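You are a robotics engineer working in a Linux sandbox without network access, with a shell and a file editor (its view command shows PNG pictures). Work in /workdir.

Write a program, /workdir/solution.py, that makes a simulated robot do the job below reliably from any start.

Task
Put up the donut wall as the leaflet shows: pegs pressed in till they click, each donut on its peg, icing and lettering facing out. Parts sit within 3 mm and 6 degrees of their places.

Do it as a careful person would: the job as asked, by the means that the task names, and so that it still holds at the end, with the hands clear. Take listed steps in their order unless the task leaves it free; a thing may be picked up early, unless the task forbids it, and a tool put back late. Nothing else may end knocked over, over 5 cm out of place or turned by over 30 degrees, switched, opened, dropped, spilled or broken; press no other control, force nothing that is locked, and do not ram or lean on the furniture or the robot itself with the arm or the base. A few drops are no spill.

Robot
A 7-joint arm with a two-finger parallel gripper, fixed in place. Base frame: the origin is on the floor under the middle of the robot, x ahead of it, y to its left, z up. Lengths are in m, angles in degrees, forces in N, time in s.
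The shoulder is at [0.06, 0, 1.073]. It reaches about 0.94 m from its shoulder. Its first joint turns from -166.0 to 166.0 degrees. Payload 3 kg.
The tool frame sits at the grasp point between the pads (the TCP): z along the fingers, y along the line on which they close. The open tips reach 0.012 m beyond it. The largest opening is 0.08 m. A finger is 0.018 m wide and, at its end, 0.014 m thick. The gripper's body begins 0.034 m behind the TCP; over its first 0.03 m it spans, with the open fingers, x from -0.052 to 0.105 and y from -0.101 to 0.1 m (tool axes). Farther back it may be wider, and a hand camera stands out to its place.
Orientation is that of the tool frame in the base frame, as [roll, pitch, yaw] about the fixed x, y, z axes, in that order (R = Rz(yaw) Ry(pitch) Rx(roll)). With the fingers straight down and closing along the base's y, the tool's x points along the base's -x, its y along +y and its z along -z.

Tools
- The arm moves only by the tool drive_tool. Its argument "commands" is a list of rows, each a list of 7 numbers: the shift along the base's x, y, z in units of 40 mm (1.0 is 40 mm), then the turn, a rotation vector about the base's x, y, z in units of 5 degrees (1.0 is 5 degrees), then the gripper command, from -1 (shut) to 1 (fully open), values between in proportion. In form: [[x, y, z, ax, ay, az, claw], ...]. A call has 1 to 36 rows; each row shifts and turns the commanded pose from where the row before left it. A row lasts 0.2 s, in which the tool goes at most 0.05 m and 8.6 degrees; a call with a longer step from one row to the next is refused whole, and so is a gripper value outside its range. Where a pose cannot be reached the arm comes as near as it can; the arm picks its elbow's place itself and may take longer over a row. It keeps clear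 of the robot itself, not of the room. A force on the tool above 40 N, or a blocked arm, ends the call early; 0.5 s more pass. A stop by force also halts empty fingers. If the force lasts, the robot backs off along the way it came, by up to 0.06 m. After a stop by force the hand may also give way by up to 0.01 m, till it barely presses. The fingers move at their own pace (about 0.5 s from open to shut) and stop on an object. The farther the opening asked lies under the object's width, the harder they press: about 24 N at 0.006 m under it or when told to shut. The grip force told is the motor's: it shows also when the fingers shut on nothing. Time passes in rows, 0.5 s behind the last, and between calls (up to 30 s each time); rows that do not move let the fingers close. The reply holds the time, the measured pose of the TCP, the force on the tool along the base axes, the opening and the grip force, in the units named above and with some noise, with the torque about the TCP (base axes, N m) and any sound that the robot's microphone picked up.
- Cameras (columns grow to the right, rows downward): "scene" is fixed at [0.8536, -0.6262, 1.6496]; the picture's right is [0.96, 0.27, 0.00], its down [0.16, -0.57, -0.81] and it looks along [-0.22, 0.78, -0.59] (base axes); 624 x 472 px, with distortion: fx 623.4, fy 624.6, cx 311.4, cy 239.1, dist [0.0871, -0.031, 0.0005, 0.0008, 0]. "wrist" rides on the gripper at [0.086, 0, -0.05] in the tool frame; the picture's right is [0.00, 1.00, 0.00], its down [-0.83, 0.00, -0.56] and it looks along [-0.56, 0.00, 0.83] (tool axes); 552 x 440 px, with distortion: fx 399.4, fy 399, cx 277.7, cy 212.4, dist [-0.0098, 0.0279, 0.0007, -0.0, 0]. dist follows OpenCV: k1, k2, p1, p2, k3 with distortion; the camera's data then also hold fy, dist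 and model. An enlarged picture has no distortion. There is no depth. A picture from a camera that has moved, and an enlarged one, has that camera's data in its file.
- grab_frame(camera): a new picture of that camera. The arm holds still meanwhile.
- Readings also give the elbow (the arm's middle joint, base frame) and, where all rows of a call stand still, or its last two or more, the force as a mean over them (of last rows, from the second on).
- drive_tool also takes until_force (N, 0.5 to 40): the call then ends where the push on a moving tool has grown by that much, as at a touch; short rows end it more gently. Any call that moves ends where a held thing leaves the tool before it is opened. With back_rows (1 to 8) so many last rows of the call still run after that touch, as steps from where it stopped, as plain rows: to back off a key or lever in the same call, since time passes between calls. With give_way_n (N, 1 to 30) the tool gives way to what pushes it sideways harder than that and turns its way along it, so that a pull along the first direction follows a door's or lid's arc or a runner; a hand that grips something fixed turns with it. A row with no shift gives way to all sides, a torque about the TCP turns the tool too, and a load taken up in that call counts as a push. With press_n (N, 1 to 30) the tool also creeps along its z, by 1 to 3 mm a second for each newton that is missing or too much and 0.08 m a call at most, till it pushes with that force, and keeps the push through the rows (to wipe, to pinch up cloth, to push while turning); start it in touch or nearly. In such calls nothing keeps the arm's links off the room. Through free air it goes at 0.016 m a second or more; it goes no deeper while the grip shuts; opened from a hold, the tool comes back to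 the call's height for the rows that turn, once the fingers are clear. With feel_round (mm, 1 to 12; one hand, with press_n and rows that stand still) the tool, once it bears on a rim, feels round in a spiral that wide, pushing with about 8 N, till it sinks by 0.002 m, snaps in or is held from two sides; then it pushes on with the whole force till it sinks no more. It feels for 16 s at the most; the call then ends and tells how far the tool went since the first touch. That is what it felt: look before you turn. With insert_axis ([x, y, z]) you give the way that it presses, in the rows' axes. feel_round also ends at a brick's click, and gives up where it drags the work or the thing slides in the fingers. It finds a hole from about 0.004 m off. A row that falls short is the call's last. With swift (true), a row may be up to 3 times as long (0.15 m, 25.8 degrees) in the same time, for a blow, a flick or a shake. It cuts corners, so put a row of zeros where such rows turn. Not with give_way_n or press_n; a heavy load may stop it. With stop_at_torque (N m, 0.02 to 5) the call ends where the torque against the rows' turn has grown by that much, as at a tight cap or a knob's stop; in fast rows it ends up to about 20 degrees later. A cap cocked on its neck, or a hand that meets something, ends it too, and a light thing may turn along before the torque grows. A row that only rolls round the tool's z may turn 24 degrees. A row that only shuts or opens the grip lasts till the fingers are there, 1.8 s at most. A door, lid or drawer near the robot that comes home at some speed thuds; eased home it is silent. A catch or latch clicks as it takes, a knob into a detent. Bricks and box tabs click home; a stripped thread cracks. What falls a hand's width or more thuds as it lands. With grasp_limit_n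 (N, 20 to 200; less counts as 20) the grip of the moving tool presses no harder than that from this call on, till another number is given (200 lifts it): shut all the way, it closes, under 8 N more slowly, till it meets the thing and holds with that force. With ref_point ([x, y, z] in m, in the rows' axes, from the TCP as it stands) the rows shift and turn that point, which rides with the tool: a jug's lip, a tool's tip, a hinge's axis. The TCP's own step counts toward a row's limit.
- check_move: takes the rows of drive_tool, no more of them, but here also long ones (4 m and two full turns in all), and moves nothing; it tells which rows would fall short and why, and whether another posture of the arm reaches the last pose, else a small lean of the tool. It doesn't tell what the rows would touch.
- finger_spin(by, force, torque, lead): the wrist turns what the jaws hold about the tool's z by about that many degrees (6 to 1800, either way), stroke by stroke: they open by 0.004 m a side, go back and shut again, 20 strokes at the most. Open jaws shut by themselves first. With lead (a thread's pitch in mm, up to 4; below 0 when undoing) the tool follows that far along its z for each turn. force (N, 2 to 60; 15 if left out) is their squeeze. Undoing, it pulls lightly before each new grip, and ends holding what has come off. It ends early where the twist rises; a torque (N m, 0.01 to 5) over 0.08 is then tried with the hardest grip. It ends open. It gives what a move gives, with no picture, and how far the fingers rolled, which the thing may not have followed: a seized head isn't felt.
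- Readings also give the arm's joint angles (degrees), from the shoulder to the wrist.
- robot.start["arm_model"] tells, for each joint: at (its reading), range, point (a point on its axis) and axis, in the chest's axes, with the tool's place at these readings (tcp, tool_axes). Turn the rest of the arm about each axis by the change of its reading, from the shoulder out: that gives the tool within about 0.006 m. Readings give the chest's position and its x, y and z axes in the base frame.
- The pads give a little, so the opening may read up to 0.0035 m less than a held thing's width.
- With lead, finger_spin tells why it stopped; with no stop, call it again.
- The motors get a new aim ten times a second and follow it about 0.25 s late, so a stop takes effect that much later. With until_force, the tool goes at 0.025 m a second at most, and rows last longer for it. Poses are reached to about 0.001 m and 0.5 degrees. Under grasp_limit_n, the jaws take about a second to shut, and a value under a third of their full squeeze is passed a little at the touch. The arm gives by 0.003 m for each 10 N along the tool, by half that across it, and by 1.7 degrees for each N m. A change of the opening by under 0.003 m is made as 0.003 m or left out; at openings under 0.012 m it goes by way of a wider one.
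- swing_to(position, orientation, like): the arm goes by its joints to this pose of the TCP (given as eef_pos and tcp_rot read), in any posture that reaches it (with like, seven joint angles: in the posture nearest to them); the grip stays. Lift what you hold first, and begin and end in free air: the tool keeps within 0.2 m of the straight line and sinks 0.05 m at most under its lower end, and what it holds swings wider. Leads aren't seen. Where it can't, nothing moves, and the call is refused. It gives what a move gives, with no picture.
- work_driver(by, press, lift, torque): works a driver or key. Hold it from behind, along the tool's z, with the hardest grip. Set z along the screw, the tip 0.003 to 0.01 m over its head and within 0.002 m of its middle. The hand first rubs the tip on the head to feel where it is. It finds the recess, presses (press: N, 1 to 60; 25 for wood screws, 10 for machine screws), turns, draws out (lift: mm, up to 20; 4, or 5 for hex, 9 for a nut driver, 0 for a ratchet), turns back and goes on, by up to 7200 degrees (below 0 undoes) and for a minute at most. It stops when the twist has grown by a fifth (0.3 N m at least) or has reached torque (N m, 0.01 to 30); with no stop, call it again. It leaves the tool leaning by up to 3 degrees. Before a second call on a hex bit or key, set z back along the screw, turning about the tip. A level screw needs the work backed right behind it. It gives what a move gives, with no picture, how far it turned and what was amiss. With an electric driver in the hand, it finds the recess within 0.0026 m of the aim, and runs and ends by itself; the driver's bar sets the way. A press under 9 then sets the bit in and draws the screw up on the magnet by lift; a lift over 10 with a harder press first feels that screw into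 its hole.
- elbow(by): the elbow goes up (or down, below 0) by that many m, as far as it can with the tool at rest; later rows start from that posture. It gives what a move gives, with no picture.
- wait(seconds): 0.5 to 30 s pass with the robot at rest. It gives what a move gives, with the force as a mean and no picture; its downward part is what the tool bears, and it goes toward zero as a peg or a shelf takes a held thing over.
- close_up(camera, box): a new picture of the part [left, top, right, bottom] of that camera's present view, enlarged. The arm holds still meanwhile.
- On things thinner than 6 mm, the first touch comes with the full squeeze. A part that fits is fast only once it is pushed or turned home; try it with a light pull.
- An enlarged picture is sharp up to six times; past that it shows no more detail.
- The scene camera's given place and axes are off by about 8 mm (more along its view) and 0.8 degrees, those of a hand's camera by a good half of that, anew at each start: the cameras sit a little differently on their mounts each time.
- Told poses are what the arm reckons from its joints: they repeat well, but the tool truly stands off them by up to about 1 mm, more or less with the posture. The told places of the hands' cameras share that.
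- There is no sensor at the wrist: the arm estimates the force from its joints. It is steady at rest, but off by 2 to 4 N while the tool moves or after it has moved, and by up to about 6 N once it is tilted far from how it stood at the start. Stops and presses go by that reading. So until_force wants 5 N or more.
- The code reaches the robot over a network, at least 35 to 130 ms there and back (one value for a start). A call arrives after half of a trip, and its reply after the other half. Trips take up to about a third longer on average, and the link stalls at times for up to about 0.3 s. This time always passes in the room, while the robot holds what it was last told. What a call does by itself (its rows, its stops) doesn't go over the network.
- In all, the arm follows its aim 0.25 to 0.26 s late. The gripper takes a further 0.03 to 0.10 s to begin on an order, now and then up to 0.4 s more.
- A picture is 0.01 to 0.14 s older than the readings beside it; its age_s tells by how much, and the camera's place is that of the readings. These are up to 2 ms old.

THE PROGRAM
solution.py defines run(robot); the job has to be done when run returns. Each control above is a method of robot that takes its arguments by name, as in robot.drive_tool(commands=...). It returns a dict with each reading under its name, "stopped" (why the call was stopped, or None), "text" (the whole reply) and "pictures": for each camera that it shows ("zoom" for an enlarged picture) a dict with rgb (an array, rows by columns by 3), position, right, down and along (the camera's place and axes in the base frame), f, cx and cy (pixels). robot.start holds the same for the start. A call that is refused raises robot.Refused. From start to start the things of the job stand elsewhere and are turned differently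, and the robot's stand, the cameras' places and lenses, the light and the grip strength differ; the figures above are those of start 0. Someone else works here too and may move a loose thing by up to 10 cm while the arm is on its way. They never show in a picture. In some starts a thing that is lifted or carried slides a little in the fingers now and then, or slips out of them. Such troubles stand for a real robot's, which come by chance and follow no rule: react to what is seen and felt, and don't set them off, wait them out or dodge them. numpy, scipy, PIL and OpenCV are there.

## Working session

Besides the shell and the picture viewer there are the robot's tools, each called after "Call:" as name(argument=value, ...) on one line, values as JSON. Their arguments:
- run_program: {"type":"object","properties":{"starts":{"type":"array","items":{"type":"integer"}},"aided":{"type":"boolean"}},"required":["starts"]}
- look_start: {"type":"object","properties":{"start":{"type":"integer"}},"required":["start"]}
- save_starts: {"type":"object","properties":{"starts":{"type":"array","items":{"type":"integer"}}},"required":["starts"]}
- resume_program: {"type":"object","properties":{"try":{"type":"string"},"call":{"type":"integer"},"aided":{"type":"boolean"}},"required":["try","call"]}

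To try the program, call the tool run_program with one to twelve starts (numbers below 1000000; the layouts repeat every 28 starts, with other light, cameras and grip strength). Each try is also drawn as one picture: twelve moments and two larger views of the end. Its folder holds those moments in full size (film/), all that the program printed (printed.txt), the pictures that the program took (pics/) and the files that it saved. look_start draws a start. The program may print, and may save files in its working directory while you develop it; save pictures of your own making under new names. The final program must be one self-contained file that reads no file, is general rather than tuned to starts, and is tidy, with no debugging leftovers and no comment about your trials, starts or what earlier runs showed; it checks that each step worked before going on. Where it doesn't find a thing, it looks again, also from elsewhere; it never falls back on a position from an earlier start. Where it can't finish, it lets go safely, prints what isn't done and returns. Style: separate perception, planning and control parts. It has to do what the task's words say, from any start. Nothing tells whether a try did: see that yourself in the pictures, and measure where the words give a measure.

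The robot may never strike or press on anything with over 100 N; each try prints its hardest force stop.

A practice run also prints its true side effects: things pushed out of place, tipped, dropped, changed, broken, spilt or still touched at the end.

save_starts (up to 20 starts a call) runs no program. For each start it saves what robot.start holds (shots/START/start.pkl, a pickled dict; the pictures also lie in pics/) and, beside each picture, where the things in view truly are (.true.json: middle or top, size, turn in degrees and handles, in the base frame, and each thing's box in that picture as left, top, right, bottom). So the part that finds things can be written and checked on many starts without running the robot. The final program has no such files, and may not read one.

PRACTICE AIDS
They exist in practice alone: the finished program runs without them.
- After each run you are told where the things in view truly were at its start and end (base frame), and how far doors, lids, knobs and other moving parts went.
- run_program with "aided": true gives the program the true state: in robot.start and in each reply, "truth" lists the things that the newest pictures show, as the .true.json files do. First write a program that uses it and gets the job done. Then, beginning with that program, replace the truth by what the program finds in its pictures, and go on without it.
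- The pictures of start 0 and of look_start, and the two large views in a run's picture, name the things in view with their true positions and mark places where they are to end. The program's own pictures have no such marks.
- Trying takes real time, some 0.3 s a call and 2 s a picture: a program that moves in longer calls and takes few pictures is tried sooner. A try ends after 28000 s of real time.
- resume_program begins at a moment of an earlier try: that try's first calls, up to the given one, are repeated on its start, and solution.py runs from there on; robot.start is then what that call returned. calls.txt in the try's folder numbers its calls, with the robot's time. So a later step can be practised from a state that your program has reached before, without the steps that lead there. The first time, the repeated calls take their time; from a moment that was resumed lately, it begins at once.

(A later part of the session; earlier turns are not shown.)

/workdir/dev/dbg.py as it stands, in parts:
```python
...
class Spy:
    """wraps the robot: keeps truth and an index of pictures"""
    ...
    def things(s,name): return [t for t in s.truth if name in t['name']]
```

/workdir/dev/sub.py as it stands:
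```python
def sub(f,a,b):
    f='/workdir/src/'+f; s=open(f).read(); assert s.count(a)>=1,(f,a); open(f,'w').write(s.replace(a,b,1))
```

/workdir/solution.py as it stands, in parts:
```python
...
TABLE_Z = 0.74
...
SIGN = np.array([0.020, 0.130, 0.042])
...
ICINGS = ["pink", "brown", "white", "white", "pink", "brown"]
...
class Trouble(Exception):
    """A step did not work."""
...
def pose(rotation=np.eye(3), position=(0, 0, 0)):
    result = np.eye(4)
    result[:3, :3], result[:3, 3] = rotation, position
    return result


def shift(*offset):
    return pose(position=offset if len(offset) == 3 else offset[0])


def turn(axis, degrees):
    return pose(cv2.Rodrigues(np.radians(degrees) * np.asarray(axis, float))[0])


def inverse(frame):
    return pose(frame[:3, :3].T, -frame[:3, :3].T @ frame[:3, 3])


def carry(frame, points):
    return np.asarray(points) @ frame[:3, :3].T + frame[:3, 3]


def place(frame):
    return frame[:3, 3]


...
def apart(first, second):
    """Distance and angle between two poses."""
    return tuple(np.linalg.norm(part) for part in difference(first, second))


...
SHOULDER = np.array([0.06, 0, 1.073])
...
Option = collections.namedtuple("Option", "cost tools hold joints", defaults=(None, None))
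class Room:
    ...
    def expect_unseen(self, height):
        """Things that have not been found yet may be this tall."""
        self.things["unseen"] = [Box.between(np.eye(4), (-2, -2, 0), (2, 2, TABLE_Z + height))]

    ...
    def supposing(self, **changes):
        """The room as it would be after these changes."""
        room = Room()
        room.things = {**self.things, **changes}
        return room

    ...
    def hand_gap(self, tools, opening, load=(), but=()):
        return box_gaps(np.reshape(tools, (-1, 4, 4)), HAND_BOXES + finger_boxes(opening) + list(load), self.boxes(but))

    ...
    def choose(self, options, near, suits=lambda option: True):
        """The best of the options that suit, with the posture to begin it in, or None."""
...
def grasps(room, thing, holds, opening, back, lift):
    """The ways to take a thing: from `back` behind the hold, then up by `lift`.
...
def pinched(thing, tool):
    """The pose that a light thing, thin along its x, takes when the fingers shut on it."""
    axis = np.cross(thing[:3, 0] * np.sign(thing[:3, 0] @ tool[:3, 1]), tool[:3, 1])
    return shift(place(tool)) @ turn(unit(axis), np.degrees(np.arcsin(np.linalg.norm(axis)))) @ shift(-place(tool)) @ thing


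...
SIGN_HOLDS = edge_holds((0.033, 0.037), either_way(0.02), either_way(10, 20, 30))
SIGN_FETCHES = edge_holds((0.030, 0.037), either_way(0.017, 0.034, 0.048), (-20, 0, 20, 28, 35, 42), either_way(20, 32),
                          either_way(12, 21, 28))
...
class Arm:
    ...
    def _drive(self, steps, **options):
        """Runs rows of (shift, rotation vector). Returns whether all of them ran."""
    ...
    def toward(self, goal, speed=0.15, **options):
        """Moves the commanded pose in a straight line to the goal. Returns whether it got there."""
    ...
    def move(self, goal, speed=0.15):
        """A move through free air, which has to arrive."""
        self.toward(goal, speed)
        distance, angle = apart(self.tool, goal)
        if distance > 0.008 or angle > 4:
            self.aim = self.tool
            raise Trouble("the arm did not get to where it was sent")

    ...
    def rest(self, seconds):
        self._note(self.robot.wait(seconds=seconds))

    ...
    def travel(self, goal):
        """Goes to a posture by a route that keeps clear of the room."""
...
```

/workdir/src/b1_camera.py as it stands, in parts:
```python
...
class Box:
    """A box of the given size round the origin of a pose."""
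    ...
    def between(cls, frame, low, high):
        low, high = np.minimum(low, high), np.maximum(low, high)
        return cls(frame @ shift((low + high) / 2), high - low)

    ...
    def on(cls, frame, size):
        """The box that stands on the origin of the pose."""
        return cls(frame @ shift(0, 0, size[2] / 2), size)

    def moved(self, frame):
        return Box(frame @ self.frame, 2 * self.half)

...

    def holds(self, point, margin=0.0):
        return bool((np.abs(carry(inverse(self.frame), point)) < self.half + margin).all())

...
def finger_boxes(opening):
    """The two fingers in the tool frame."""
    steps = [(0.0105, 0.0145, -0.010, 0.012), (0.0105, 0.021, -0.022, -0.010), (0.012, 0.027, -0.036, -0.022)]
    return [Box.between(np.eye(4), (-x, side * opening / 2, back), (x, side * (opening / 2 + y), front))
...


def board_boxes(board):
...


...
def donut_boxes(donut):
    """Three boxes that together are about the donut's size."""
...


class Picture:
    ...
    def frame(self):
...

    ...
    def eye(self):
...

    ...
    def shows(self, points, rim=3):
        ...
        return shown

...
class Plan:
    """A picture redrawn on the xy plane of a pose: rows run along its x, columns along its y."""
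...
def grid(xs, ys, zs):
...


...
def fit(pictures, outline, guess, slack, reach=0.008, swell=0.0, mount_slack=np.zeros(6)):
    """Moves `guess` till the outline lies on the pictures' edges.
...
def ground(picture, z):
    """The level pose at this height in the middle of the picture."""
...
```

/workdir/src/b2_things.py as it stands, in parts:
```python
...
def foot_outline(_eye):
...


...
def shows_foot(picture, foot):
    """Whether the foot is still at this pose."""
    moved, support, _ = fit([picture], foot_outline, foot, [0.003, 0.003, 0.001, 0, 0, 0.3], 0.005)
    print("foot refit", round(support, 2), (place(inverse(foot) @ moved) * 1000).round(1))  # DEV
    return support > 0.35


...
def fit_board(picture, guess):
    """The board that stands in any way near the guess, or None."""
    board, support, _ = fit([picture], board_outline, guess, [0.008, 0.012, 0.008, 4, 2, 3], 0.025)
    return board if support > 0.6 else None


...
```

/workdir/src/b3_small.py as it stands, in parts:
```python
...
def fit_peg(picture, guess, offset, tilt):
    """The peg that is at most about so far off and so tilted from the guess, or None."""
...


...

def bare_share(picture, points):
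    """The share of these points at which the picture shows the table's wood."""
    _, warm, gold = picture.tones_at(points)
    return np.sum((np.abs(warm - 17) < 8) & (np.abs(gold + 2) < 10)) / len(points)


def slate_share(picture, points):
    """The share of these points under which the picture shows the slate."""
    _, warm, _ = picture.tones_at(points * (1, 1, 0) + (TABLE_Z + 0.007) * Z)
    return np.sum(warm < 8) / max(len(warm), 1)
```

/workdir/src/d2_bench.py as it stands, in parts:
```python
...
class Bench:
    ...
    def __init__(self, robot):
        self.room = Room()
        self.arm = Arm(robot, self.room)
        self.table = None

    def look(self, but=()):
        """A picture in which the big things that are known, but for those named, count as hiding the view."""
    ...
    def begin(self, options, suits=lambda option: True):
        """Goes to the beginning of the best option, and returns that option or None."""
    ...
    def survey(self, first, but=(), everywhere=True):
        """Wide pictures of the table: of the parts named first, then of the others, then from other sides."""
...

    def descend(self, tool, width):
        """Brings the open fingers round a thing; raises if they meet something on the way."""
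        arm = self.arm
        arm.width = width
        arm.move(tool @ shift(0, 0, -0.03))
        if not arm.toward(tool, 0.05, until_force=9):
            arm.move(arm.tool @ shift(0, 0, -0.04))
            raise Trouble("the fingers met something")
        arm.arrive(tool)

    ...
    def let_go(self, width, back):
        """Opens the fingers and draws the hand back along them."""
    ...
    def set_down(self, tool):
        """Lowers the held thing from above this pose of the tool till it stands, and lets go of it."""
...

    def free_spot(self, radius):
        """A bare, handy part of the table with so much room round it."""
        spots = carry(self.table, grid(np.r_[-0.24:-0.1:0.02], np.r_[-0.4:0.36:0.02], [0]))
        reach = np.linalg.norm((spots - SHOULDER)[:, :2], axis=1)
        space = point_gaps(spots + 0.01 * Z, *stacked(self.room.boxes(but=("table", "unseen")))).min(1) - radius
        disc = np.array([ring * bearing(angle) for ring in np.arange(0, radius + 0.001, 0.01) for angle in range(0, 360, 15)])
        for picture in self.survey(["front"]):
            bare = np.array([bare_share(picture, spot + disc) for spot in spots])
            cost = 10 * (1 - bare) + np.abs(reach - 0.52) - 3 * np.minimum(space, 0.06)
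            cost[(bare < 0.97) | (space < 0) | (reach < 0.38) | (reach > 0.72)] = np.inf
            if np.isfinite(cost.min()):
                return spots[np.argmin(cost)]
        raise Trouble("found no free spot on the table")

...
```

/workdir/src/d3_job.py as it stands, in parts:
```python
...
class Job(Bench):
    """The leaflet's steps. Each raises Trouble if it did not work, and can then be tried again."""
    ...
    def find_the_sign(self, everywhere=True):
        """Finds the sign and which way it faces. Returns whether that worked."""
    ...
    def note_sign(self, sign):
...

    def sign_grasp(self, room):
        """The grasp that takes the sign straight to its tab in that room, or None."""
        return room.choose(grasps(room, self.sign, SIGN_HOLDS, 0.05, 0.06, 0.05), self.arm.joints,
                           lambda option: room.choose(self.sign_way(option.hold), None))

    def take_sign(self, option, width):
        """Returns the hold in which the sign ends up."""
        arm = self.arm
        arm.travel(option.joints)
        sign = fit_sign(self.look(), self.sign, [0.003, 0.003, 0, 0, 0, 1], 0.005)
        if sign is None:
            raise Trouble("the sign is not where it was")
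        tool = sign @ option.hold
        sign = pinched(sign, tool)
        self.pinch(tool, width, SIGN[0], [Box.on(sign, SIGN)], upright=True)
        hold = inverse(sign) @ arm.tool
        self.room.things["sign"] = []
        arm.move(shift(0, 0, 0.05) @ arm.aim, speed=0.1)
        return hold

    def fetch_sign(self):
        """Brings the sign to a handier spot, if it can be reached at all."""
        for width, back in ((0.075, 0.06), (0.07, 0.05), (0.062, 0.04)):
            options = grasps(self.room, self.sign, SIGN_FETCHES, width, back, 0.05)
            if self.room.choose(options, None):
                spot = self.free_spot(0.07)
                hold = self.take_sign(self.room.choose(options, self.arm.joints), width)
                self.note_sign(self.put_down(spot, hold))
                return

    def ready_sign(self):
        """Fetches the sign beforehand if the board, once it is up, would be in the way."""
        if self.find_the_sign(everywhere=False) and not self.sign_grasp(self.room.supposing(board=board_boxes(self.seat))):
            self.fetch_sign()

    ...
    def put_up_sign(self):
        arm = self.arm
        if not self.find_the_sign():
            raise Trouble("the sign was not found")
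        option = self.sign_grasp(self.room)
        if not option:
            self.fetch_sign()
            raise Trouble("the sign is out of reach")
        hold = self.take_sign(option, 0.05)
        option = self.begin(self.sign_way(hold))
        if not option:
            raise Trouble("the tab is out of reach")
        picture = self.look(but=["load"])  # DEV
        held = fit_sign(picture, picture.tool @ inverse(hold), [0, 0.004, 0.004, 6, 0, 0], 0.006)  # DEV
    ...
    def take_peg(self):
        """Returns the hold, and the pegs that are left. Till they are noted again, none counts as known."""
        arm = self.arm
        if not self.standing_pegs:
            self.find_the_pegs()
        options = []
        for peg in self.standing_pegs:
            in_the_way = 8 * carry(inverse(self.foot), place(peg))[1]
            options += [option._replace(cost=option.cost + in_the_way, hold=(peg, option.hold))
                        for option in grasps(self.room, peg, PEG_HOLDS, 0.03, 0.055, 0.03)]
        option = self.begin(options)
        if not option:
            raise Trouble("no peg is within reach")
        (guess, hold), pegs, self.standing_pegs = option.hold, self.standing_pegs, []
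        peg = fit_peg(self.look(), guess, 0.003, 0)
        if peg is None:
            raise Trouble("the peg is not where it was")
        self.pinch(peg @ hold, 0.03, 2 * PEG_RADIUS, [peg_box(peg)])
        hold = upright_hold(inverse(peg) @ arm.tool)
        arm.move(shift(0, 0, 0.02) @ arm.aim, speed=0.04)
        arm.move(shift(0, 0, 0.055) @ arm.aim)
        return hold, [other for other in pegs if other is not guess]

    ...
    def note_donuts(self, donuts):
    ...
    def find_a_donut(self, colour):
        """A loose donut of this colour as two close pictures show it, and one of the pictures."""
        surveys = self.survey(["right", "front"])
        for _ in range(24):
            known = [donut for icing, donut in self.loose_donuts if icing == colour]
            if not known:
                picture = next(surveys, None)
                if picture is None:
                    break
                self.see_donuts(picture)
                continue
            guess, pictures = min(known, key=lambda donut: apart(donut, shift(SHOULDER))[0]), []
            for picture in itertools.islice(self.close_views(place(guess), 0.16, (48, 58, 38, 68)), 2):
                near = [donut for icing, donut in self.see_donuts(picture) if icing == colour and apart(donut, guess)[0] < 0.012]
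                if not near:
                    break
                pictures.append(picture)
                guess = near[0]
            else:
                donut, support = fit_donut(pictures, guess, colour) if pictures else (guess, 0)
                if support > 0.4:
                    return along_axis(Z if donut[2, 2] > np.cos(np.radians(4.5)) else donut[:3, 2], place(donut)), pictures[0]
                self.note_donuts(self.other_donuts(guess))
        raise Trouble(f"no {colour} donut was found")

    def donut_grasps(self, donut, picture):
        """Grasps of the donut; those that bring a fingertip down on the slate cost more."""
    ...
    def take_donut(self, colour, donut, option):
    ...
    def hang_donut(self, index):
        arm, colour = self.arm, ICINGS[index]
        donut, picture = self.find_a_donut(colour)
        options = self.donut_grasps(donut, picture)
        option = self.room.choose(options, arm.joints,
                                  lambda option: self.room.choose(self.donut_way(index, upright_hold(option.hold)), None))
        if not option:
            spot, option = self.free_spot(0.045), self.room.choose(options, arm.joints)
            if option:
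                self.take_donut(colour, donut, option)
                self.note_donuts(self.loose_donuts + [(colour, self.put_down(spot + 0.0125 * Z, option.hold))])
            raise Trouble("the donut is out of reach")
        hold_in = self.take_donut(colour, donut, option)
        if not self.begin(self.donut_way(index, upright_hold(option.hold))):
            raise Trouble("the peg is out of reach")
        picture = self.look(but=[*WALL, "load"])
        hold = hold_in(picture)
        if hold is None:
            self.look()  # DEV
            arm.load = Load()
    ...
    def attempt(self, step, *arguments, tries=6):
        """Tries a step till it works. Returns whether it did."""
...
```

```bash
cd /workdir && python - <<'EOF'
exec(open('dev/sub.py').read())
B='d2_bench.py'; J='d3_job.py'
s=open('src/'+B).read()
a=s.index('    def free_spot(')
s=s[:a]+'''    def free_places(self, hold, boxes, height):
        """The ways to set a thing down on bare table, with its origin at this height. Its boxes are in its own frame."""
        picture = next(self.survey(["front"]), None)
        if not picture:
            raise Trouble("found no view of the table")
        clearance = clearance_in(picture)
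        boxes = boxes + [box.moved(hold) for box in finger_boxes(0.07)[::3]]
        outline = np.concatenate([box.filled(0.012) for box in boxes])
        options = []
        for spot in carry(self.table, grid(np.r_[-0.26:-0.1:0.02], np.r_[-0.42:0.36:0.02], [height])):
            for yaw in range(0, 360, 20) if clearance(spot) > 0.03 else ():
                thing = shift(spot) @ turn(Z, yaw)
                space = clearance(carry(thing, outline)).min()
                if space > 0.012:
                    cost = 40 * max(0.035 - space, 0) + 3 * abs(np.linalg.norm((spot - SHOULDER)[:2]) - 0.52)
                    options.append(Option(cost, [shift(0, 0, 0.06) @ thing @ hold, thing @ hold], thing))
        options = sorted(options, key=lambda option: option.cost)[:300]
        return [option for option in options
                if self.room.hand_gap(option.tools, 0.07, but=("table", "unseen")).min() > 0.015]

    def put_down(self, option):
        """Sets the held thing down in one of the free places."""
        if not self.begin([option]):
            raise Trouble("found no way to put a thing down")
        self.arm.move(shift(0, 0, 0.025) @ option.tools[1])
        self.set_down(option.tools[1])
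'''
open('src/'+B,'w').write(s)
sub(B,'''        self.table = None
''','''        self.table = None
        self.mishaps = []
''')
sub(B,'''    def descend(''','''    def mishaps_at(self, thing):
        """How often something went wrong at the place of this thing."""
        return sum(apart(thing, other)[0] < 0.02 for other in self.mishaps)

    def descend(''')
sub('b1_camera.py','''    def holds(self''','''    def filled(self, spacing):
        """Points throughout the box."""
        return carry(self.frame, grid(*[np.linspace(-half, half, 2 + int(2 * half / spacing)) for half in self.half]))

    def holds(self''')
s=open('src/b3_small.py').read()
a=s.index('def bare_share(');b=s.index('def slate_share(')
s=s[:a]+'''def clearance_in(picture):
    """A function that tells how far points lie from anything in the picture but the table's bare wood."""
    plan = Plan(picture, ground(picture, TABLE_Z), 0.5, 0.004)
    clutter = ndimage.binary_opening((np.abs(plan.warm - 17) > 9) | (np.abs(plan.gold + 2) > 9), np.ones((2, 2))) | ~plan.shown
    distance = plan.cell * ndimage.distance_transform_edt(~clutter)

    def clearance(points):
        cells = np.round(carry(inverse(plan.frame), points)[..., :2] / plan.cell).astype(int) + plan.middle
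        return distance[tuple(cells.clip(0, 2 * plan.middle).T)]

    return clearance


'''+s[b:]
open('src/b3_small.py','w').write(s)
sub('b2_things.py','''    moved, support, _ = fit([picture], foot_outline, foot, [0.003, 0.003, 0.001, 0, 0, 0.3], 0.005)
    print("foot refit", round(support, 2), (place(inverse(foot) @ moved) * 1000).round(1))  # DEV
    return support > 0.35''','''    if picture.shows(carry(foot, foot_outline(picture.eye)[:, 0]), rim=10).sum() < 20:
        return True
    return fit([picture], foot_outline, foot, [0.003, 0.003, 0.001, 0, 0, 0.3], 0.005)[1] > 0.35''')
sub('b2_things.py','''"""Whether the foot is still at this pose."""''','''"""Whether the picture agrees with this pose of the foot."""''')
sub('b2_things.py','''    """The board that stands in any way near the guess, or None."""
    board, support, _ = fit([picture], board_outline, guess, [0.008, 0.012, 0.008, 4, 2, 3], 0.025)''','''    """The board that stands in the slot near the guess, however deep and askew, or None."""
    board, support, _ = fit([picture], board_outline, guess, [0.0004, 0.012, 0.012, 4, 1.5, 0.2], 0.025, swell=1.0)''')
sub(J,'''            options = grasps(self.room, self.sign, SIGN_FETCHES, width, back, 0.05)
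            if self.room.choose(options, None):
                spot = self.free_spot(0.07)
                hold = self.take_sign(self.room.choose(options, self.arm.joints), width)
                self.note_sign(self.put_down(spot, hold))
                return''','''            option = self.room.choose(grasps(self.room, self.sign, SIGN_FETCHES, width, back, 0.05), self.arm.joints)
            if option:
                hold = inverse(pinched(np.eye(4), option.hold)) @ option.hold
                later = self.room.supposing(board=board_boxes(self.seat), sign=[])
                spot = self.room.choose(self.free_places(hold, [Box.on(np.eye(4), SIGN)], 0), option.joints,
                                        lambda spot: self.sign_grasp(later, spot.hold))
                if not spot:
                    raise Trouble("found no free place for the sign")
                self.take_sign(option, width)
                self.put_down(spot)
                self.note_sign(spot.hold)
                return''')
sub(J,'''    def sign_grasp(self, room):
        """The grasp that takes the sign straight to its tab in that room, or None."""
        return room.choose(grasps(room, self.sign, SIGN_HOLDS''','''    def sign_grasp(self, room, sign):
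        """The grasp that takes the sign from this pose straight to its tab, or None."""
        return room.choose(grasps(room, sign, SIGN_HOLDS''')
sub(J,'''        if self.find_the_sign(everywhere=False) and not self.sign_grasp(self.room.supposing(board=board_boxes(self.seat))):''','''        if self.find_the_sign(everywhere=False) and not self.sign_grasp(self.room.supposing(board=board_boxes(self.seat)), self.sign):''')
sub(J,'self.sign_grasp(self.room)\n','self.sign_grasp(self.room, self.sign)\n')
sub(J,'''            spot, option = self.free_spot(0.045), self.room.choose(options, arm.joints)
            if option:
                self.take_donut(colour, donut, option)
                self.note_donuts(self.loose_donuts + [(colour, self.put_down(spot + 0.0125 * Z, option.hold))])
''','''            self.mishaps.append(donut)
            option = self.room.choose(options, arm.joints)
            spot = option and self.room.choose(self.free_places(option.hold, donut_boxes(np.eye(4)), 0.0125), option.joints)
            if spot:
                self.take_donut(colour, donut, option)
                self.put_down(spot)
                self.note_donuts(self.loose_donuts + [(colour, spot.hold)])
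''')
sub(J,'''min(known, key=lambda donut: apart(donut, shift(SHOULDER))[0]), []''','''min(known, key=lambda donut: apart(donut, shift(SHOULDER))[0] + self.mishaps_at(donut)), []''')
sub(J,'''            in_the_way = 8 * carry(inverse(self.foot), place(peg))[1]
            options += [option._replace(cost=option.cost + in_the_way, hold=(peg, option.hold))''','''            rank = 8 * carry(inverse(self.foot), place(peg))[1] + 3 * self.mishaps_at(peg)
            options += [option._replace(cost=option.cost + rank, hold=(peg, option.hold))''')
sub(J,'''        peg = fit_peg(self.look(), guess, 0.003, 0)
''','''        self.mishaps.append(guess)
        peg = fit_peg(self.look(), guess, 0.003, 0)
''')
sub(J,'''        arm.travel(option.joints)
        picture = self.look()
        again,''','''        arm.travel(option.joints)
        self.mishaps.append(donut)
        picture = self.look()
        again,''')
EOF
cat > dev/x2.py <<'EOF'
def run(robot):
    robot=Spy(robot); job=Job(robot); robot.arm=arm=job.arm
    import builtins
    globals()['print']=lambda *a: None
    for s in (job.find_the_foot,job.find_the_board,job.calibrate_camera): job.attempt(s)
    job.room.expect_unseen(0.022); job.room.things['x']=[Box.between(job.table,(-0.3,0.12,0),(0.3,0.6,0.06))]
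    S={'A':(200,[.058,.0505]),'B':(200,[.058,.049]),'C':(200,[.0565,.0533,.050]),'D':(20,[.058,.0505]),'E':(20,[.058,.049]),'F':(20,[.058,.053,.0495])}
    names=list(S); off=int(abs(job.foot[0,3])*1e4)%6; names=names[off:]+names[:off]
    def rd(): return '%.1f/%.1f%s'%(arm.opening*1000,arm.squeeze,'!' if arm.alarmed else '')
    for name,colour in zip(names,ICINGS):
        try:
            donut,picture=job.find_a_donut(colour); job.mishaps+=[donut]*3
            option=job.room.choose(job.donut_grasps(donut,picture),arm.joints)
            if not option: builtins.print(name,'unreachable'); continue
            arm.travel(option.joints); lim,steps=S[name]
            for rep in range(3):
                job.descend(option.tools[1],0.07); o=[]
                for w in steps:
                    arm.width=w; arm._drive([(np.zeros(3),np.zeros(3))],grasp_limit_n=lim); o.append(rd())
                for k in range(4): arm.rest(0.5); o.append(rd())
                o.append('up')
                for k in range(2): arm.toward(shift(0,0,0.004)@arm.aim,0.05); o.append(rd())
                arm.toward(shift(0,0,0.0005)@option.tools[1],0.05); o.append(rd()); job.let_go(0.07,0.04)
                builtins.print(name,colour,place(donut).round(2),'tilt%.0f/%.0f'%(np.degrees(np.arccos(donut[2,2])),np.degrees(np.arccos(-option.hold[2,2]))),' '.join(o[1:]))
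            arm.move(arm.aim@shift(0,0,-0.03))
        except Trouble as e: builtins.print(name,'trouble',e)
EOF
cat src/a_*.py src/b*.py src/c*.py src/d*.py dev/dbg.py dev/x2.py > solution.py; python -c "exec(open('solution.py').read())"; sh dev/seg.sh 021_start36 375 390 150; sh dev/seg.sh 021_start36 40 44 150
```

```text
375 PIC #73 true_up>release_donut
## slid [-1.6 -0.4  0.4] 0.96
376 dr  t 532 p [0.5948, 0.0499, 0.9087] F [-0.4, 4.0, -0.2] op 0.0644 g 0.0  
377 dr  t 534 p [0.5143, 0.0497, 0.9068] F [-0.7, 2.7, -0.2] op 0.0644 g 0.0  
378 PIC #74 true_up>hang_donut
379 swing_to  t 536 p [0.5302, 0.0392, 0.943] F [0.3, 1.2, 0.4] op 0.0644 g 0.0  
380 swing_to  t 538 p [0.5155, 0.0498, 0.8807] F [-0.8, 1.7, 1.3] op 0.0644 g 0.1  
381 swing_to  t 539 p [0.4996, 0.0813, 0.8273] F [0.4, 1.1, 0.9] op 0.0644 g 0.2  
382 PIC #75 true_up>find_a_donut>close_views>view
383 swing_to  t 542 p [0.5024, 0.0625, 0.8273] F [0.5, 0.6, 1.4] op 0.0644 g 0.2  
384 PIC #76 true_up>find_a_donut>close_views>view
385 swing_to  t 545 p [0.4496, 0.0973, 0.9401] F [0.8, 1.9, -0.2] op 0.0644 g 0.1  
386 swing_to  t 547 p [0.4301, 0.125, 1.1703] F [-1.1, 0.7, -0.4] op 0.0644 g 0.2  
387 PIC #77 true_up>free_spot>survey>view
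## hang_donut: the donut is out of reach
388 swing_to  t 550 p [0.5105, 0.0737, 0.909] F [-1.0, 0.5, 0.9] op 0.0644 g 0.1  
389 swing_to  t 551 p [0.5036, 0.0847, 0.8784] F [0.1, 0.5, 0.2] op 0.0644 g 0.1  
390 swing_to  t 552 p [0.5041, 0.0844, 0.8282] F [0.0, 1.5, 0.0] op 0.0644 g 0.0  
40 dr {'until_force': 6} t 58 p [0.6157, 0.5569, 0.9375] F [-0.9, -0.1, 0.5] op 0.0121 g 31.6  
41 dr  t 60 p [0.6157, 0.557, 0.9376] F [0.3, -0.8, -1.3] op 0.0339 g 0.1  
42 dr  t 61 p [0.616, 0.5569, 0.9955] F [0.4, 0.1, -1.9] op 0.0339 g 0.1  
43 dr  t 63 p [0.6146, 0.5564, 1.0447] F [-0.2, 0.7, -0.5] op 0.0339 g 0.0  
## board: the arm did not get to where it was sent
44 swing_to  t 66 p [0.577, 0.4665, 1.1237] F [1.0, 0.4, -0.7] op 0.0339 g 0.1  
```

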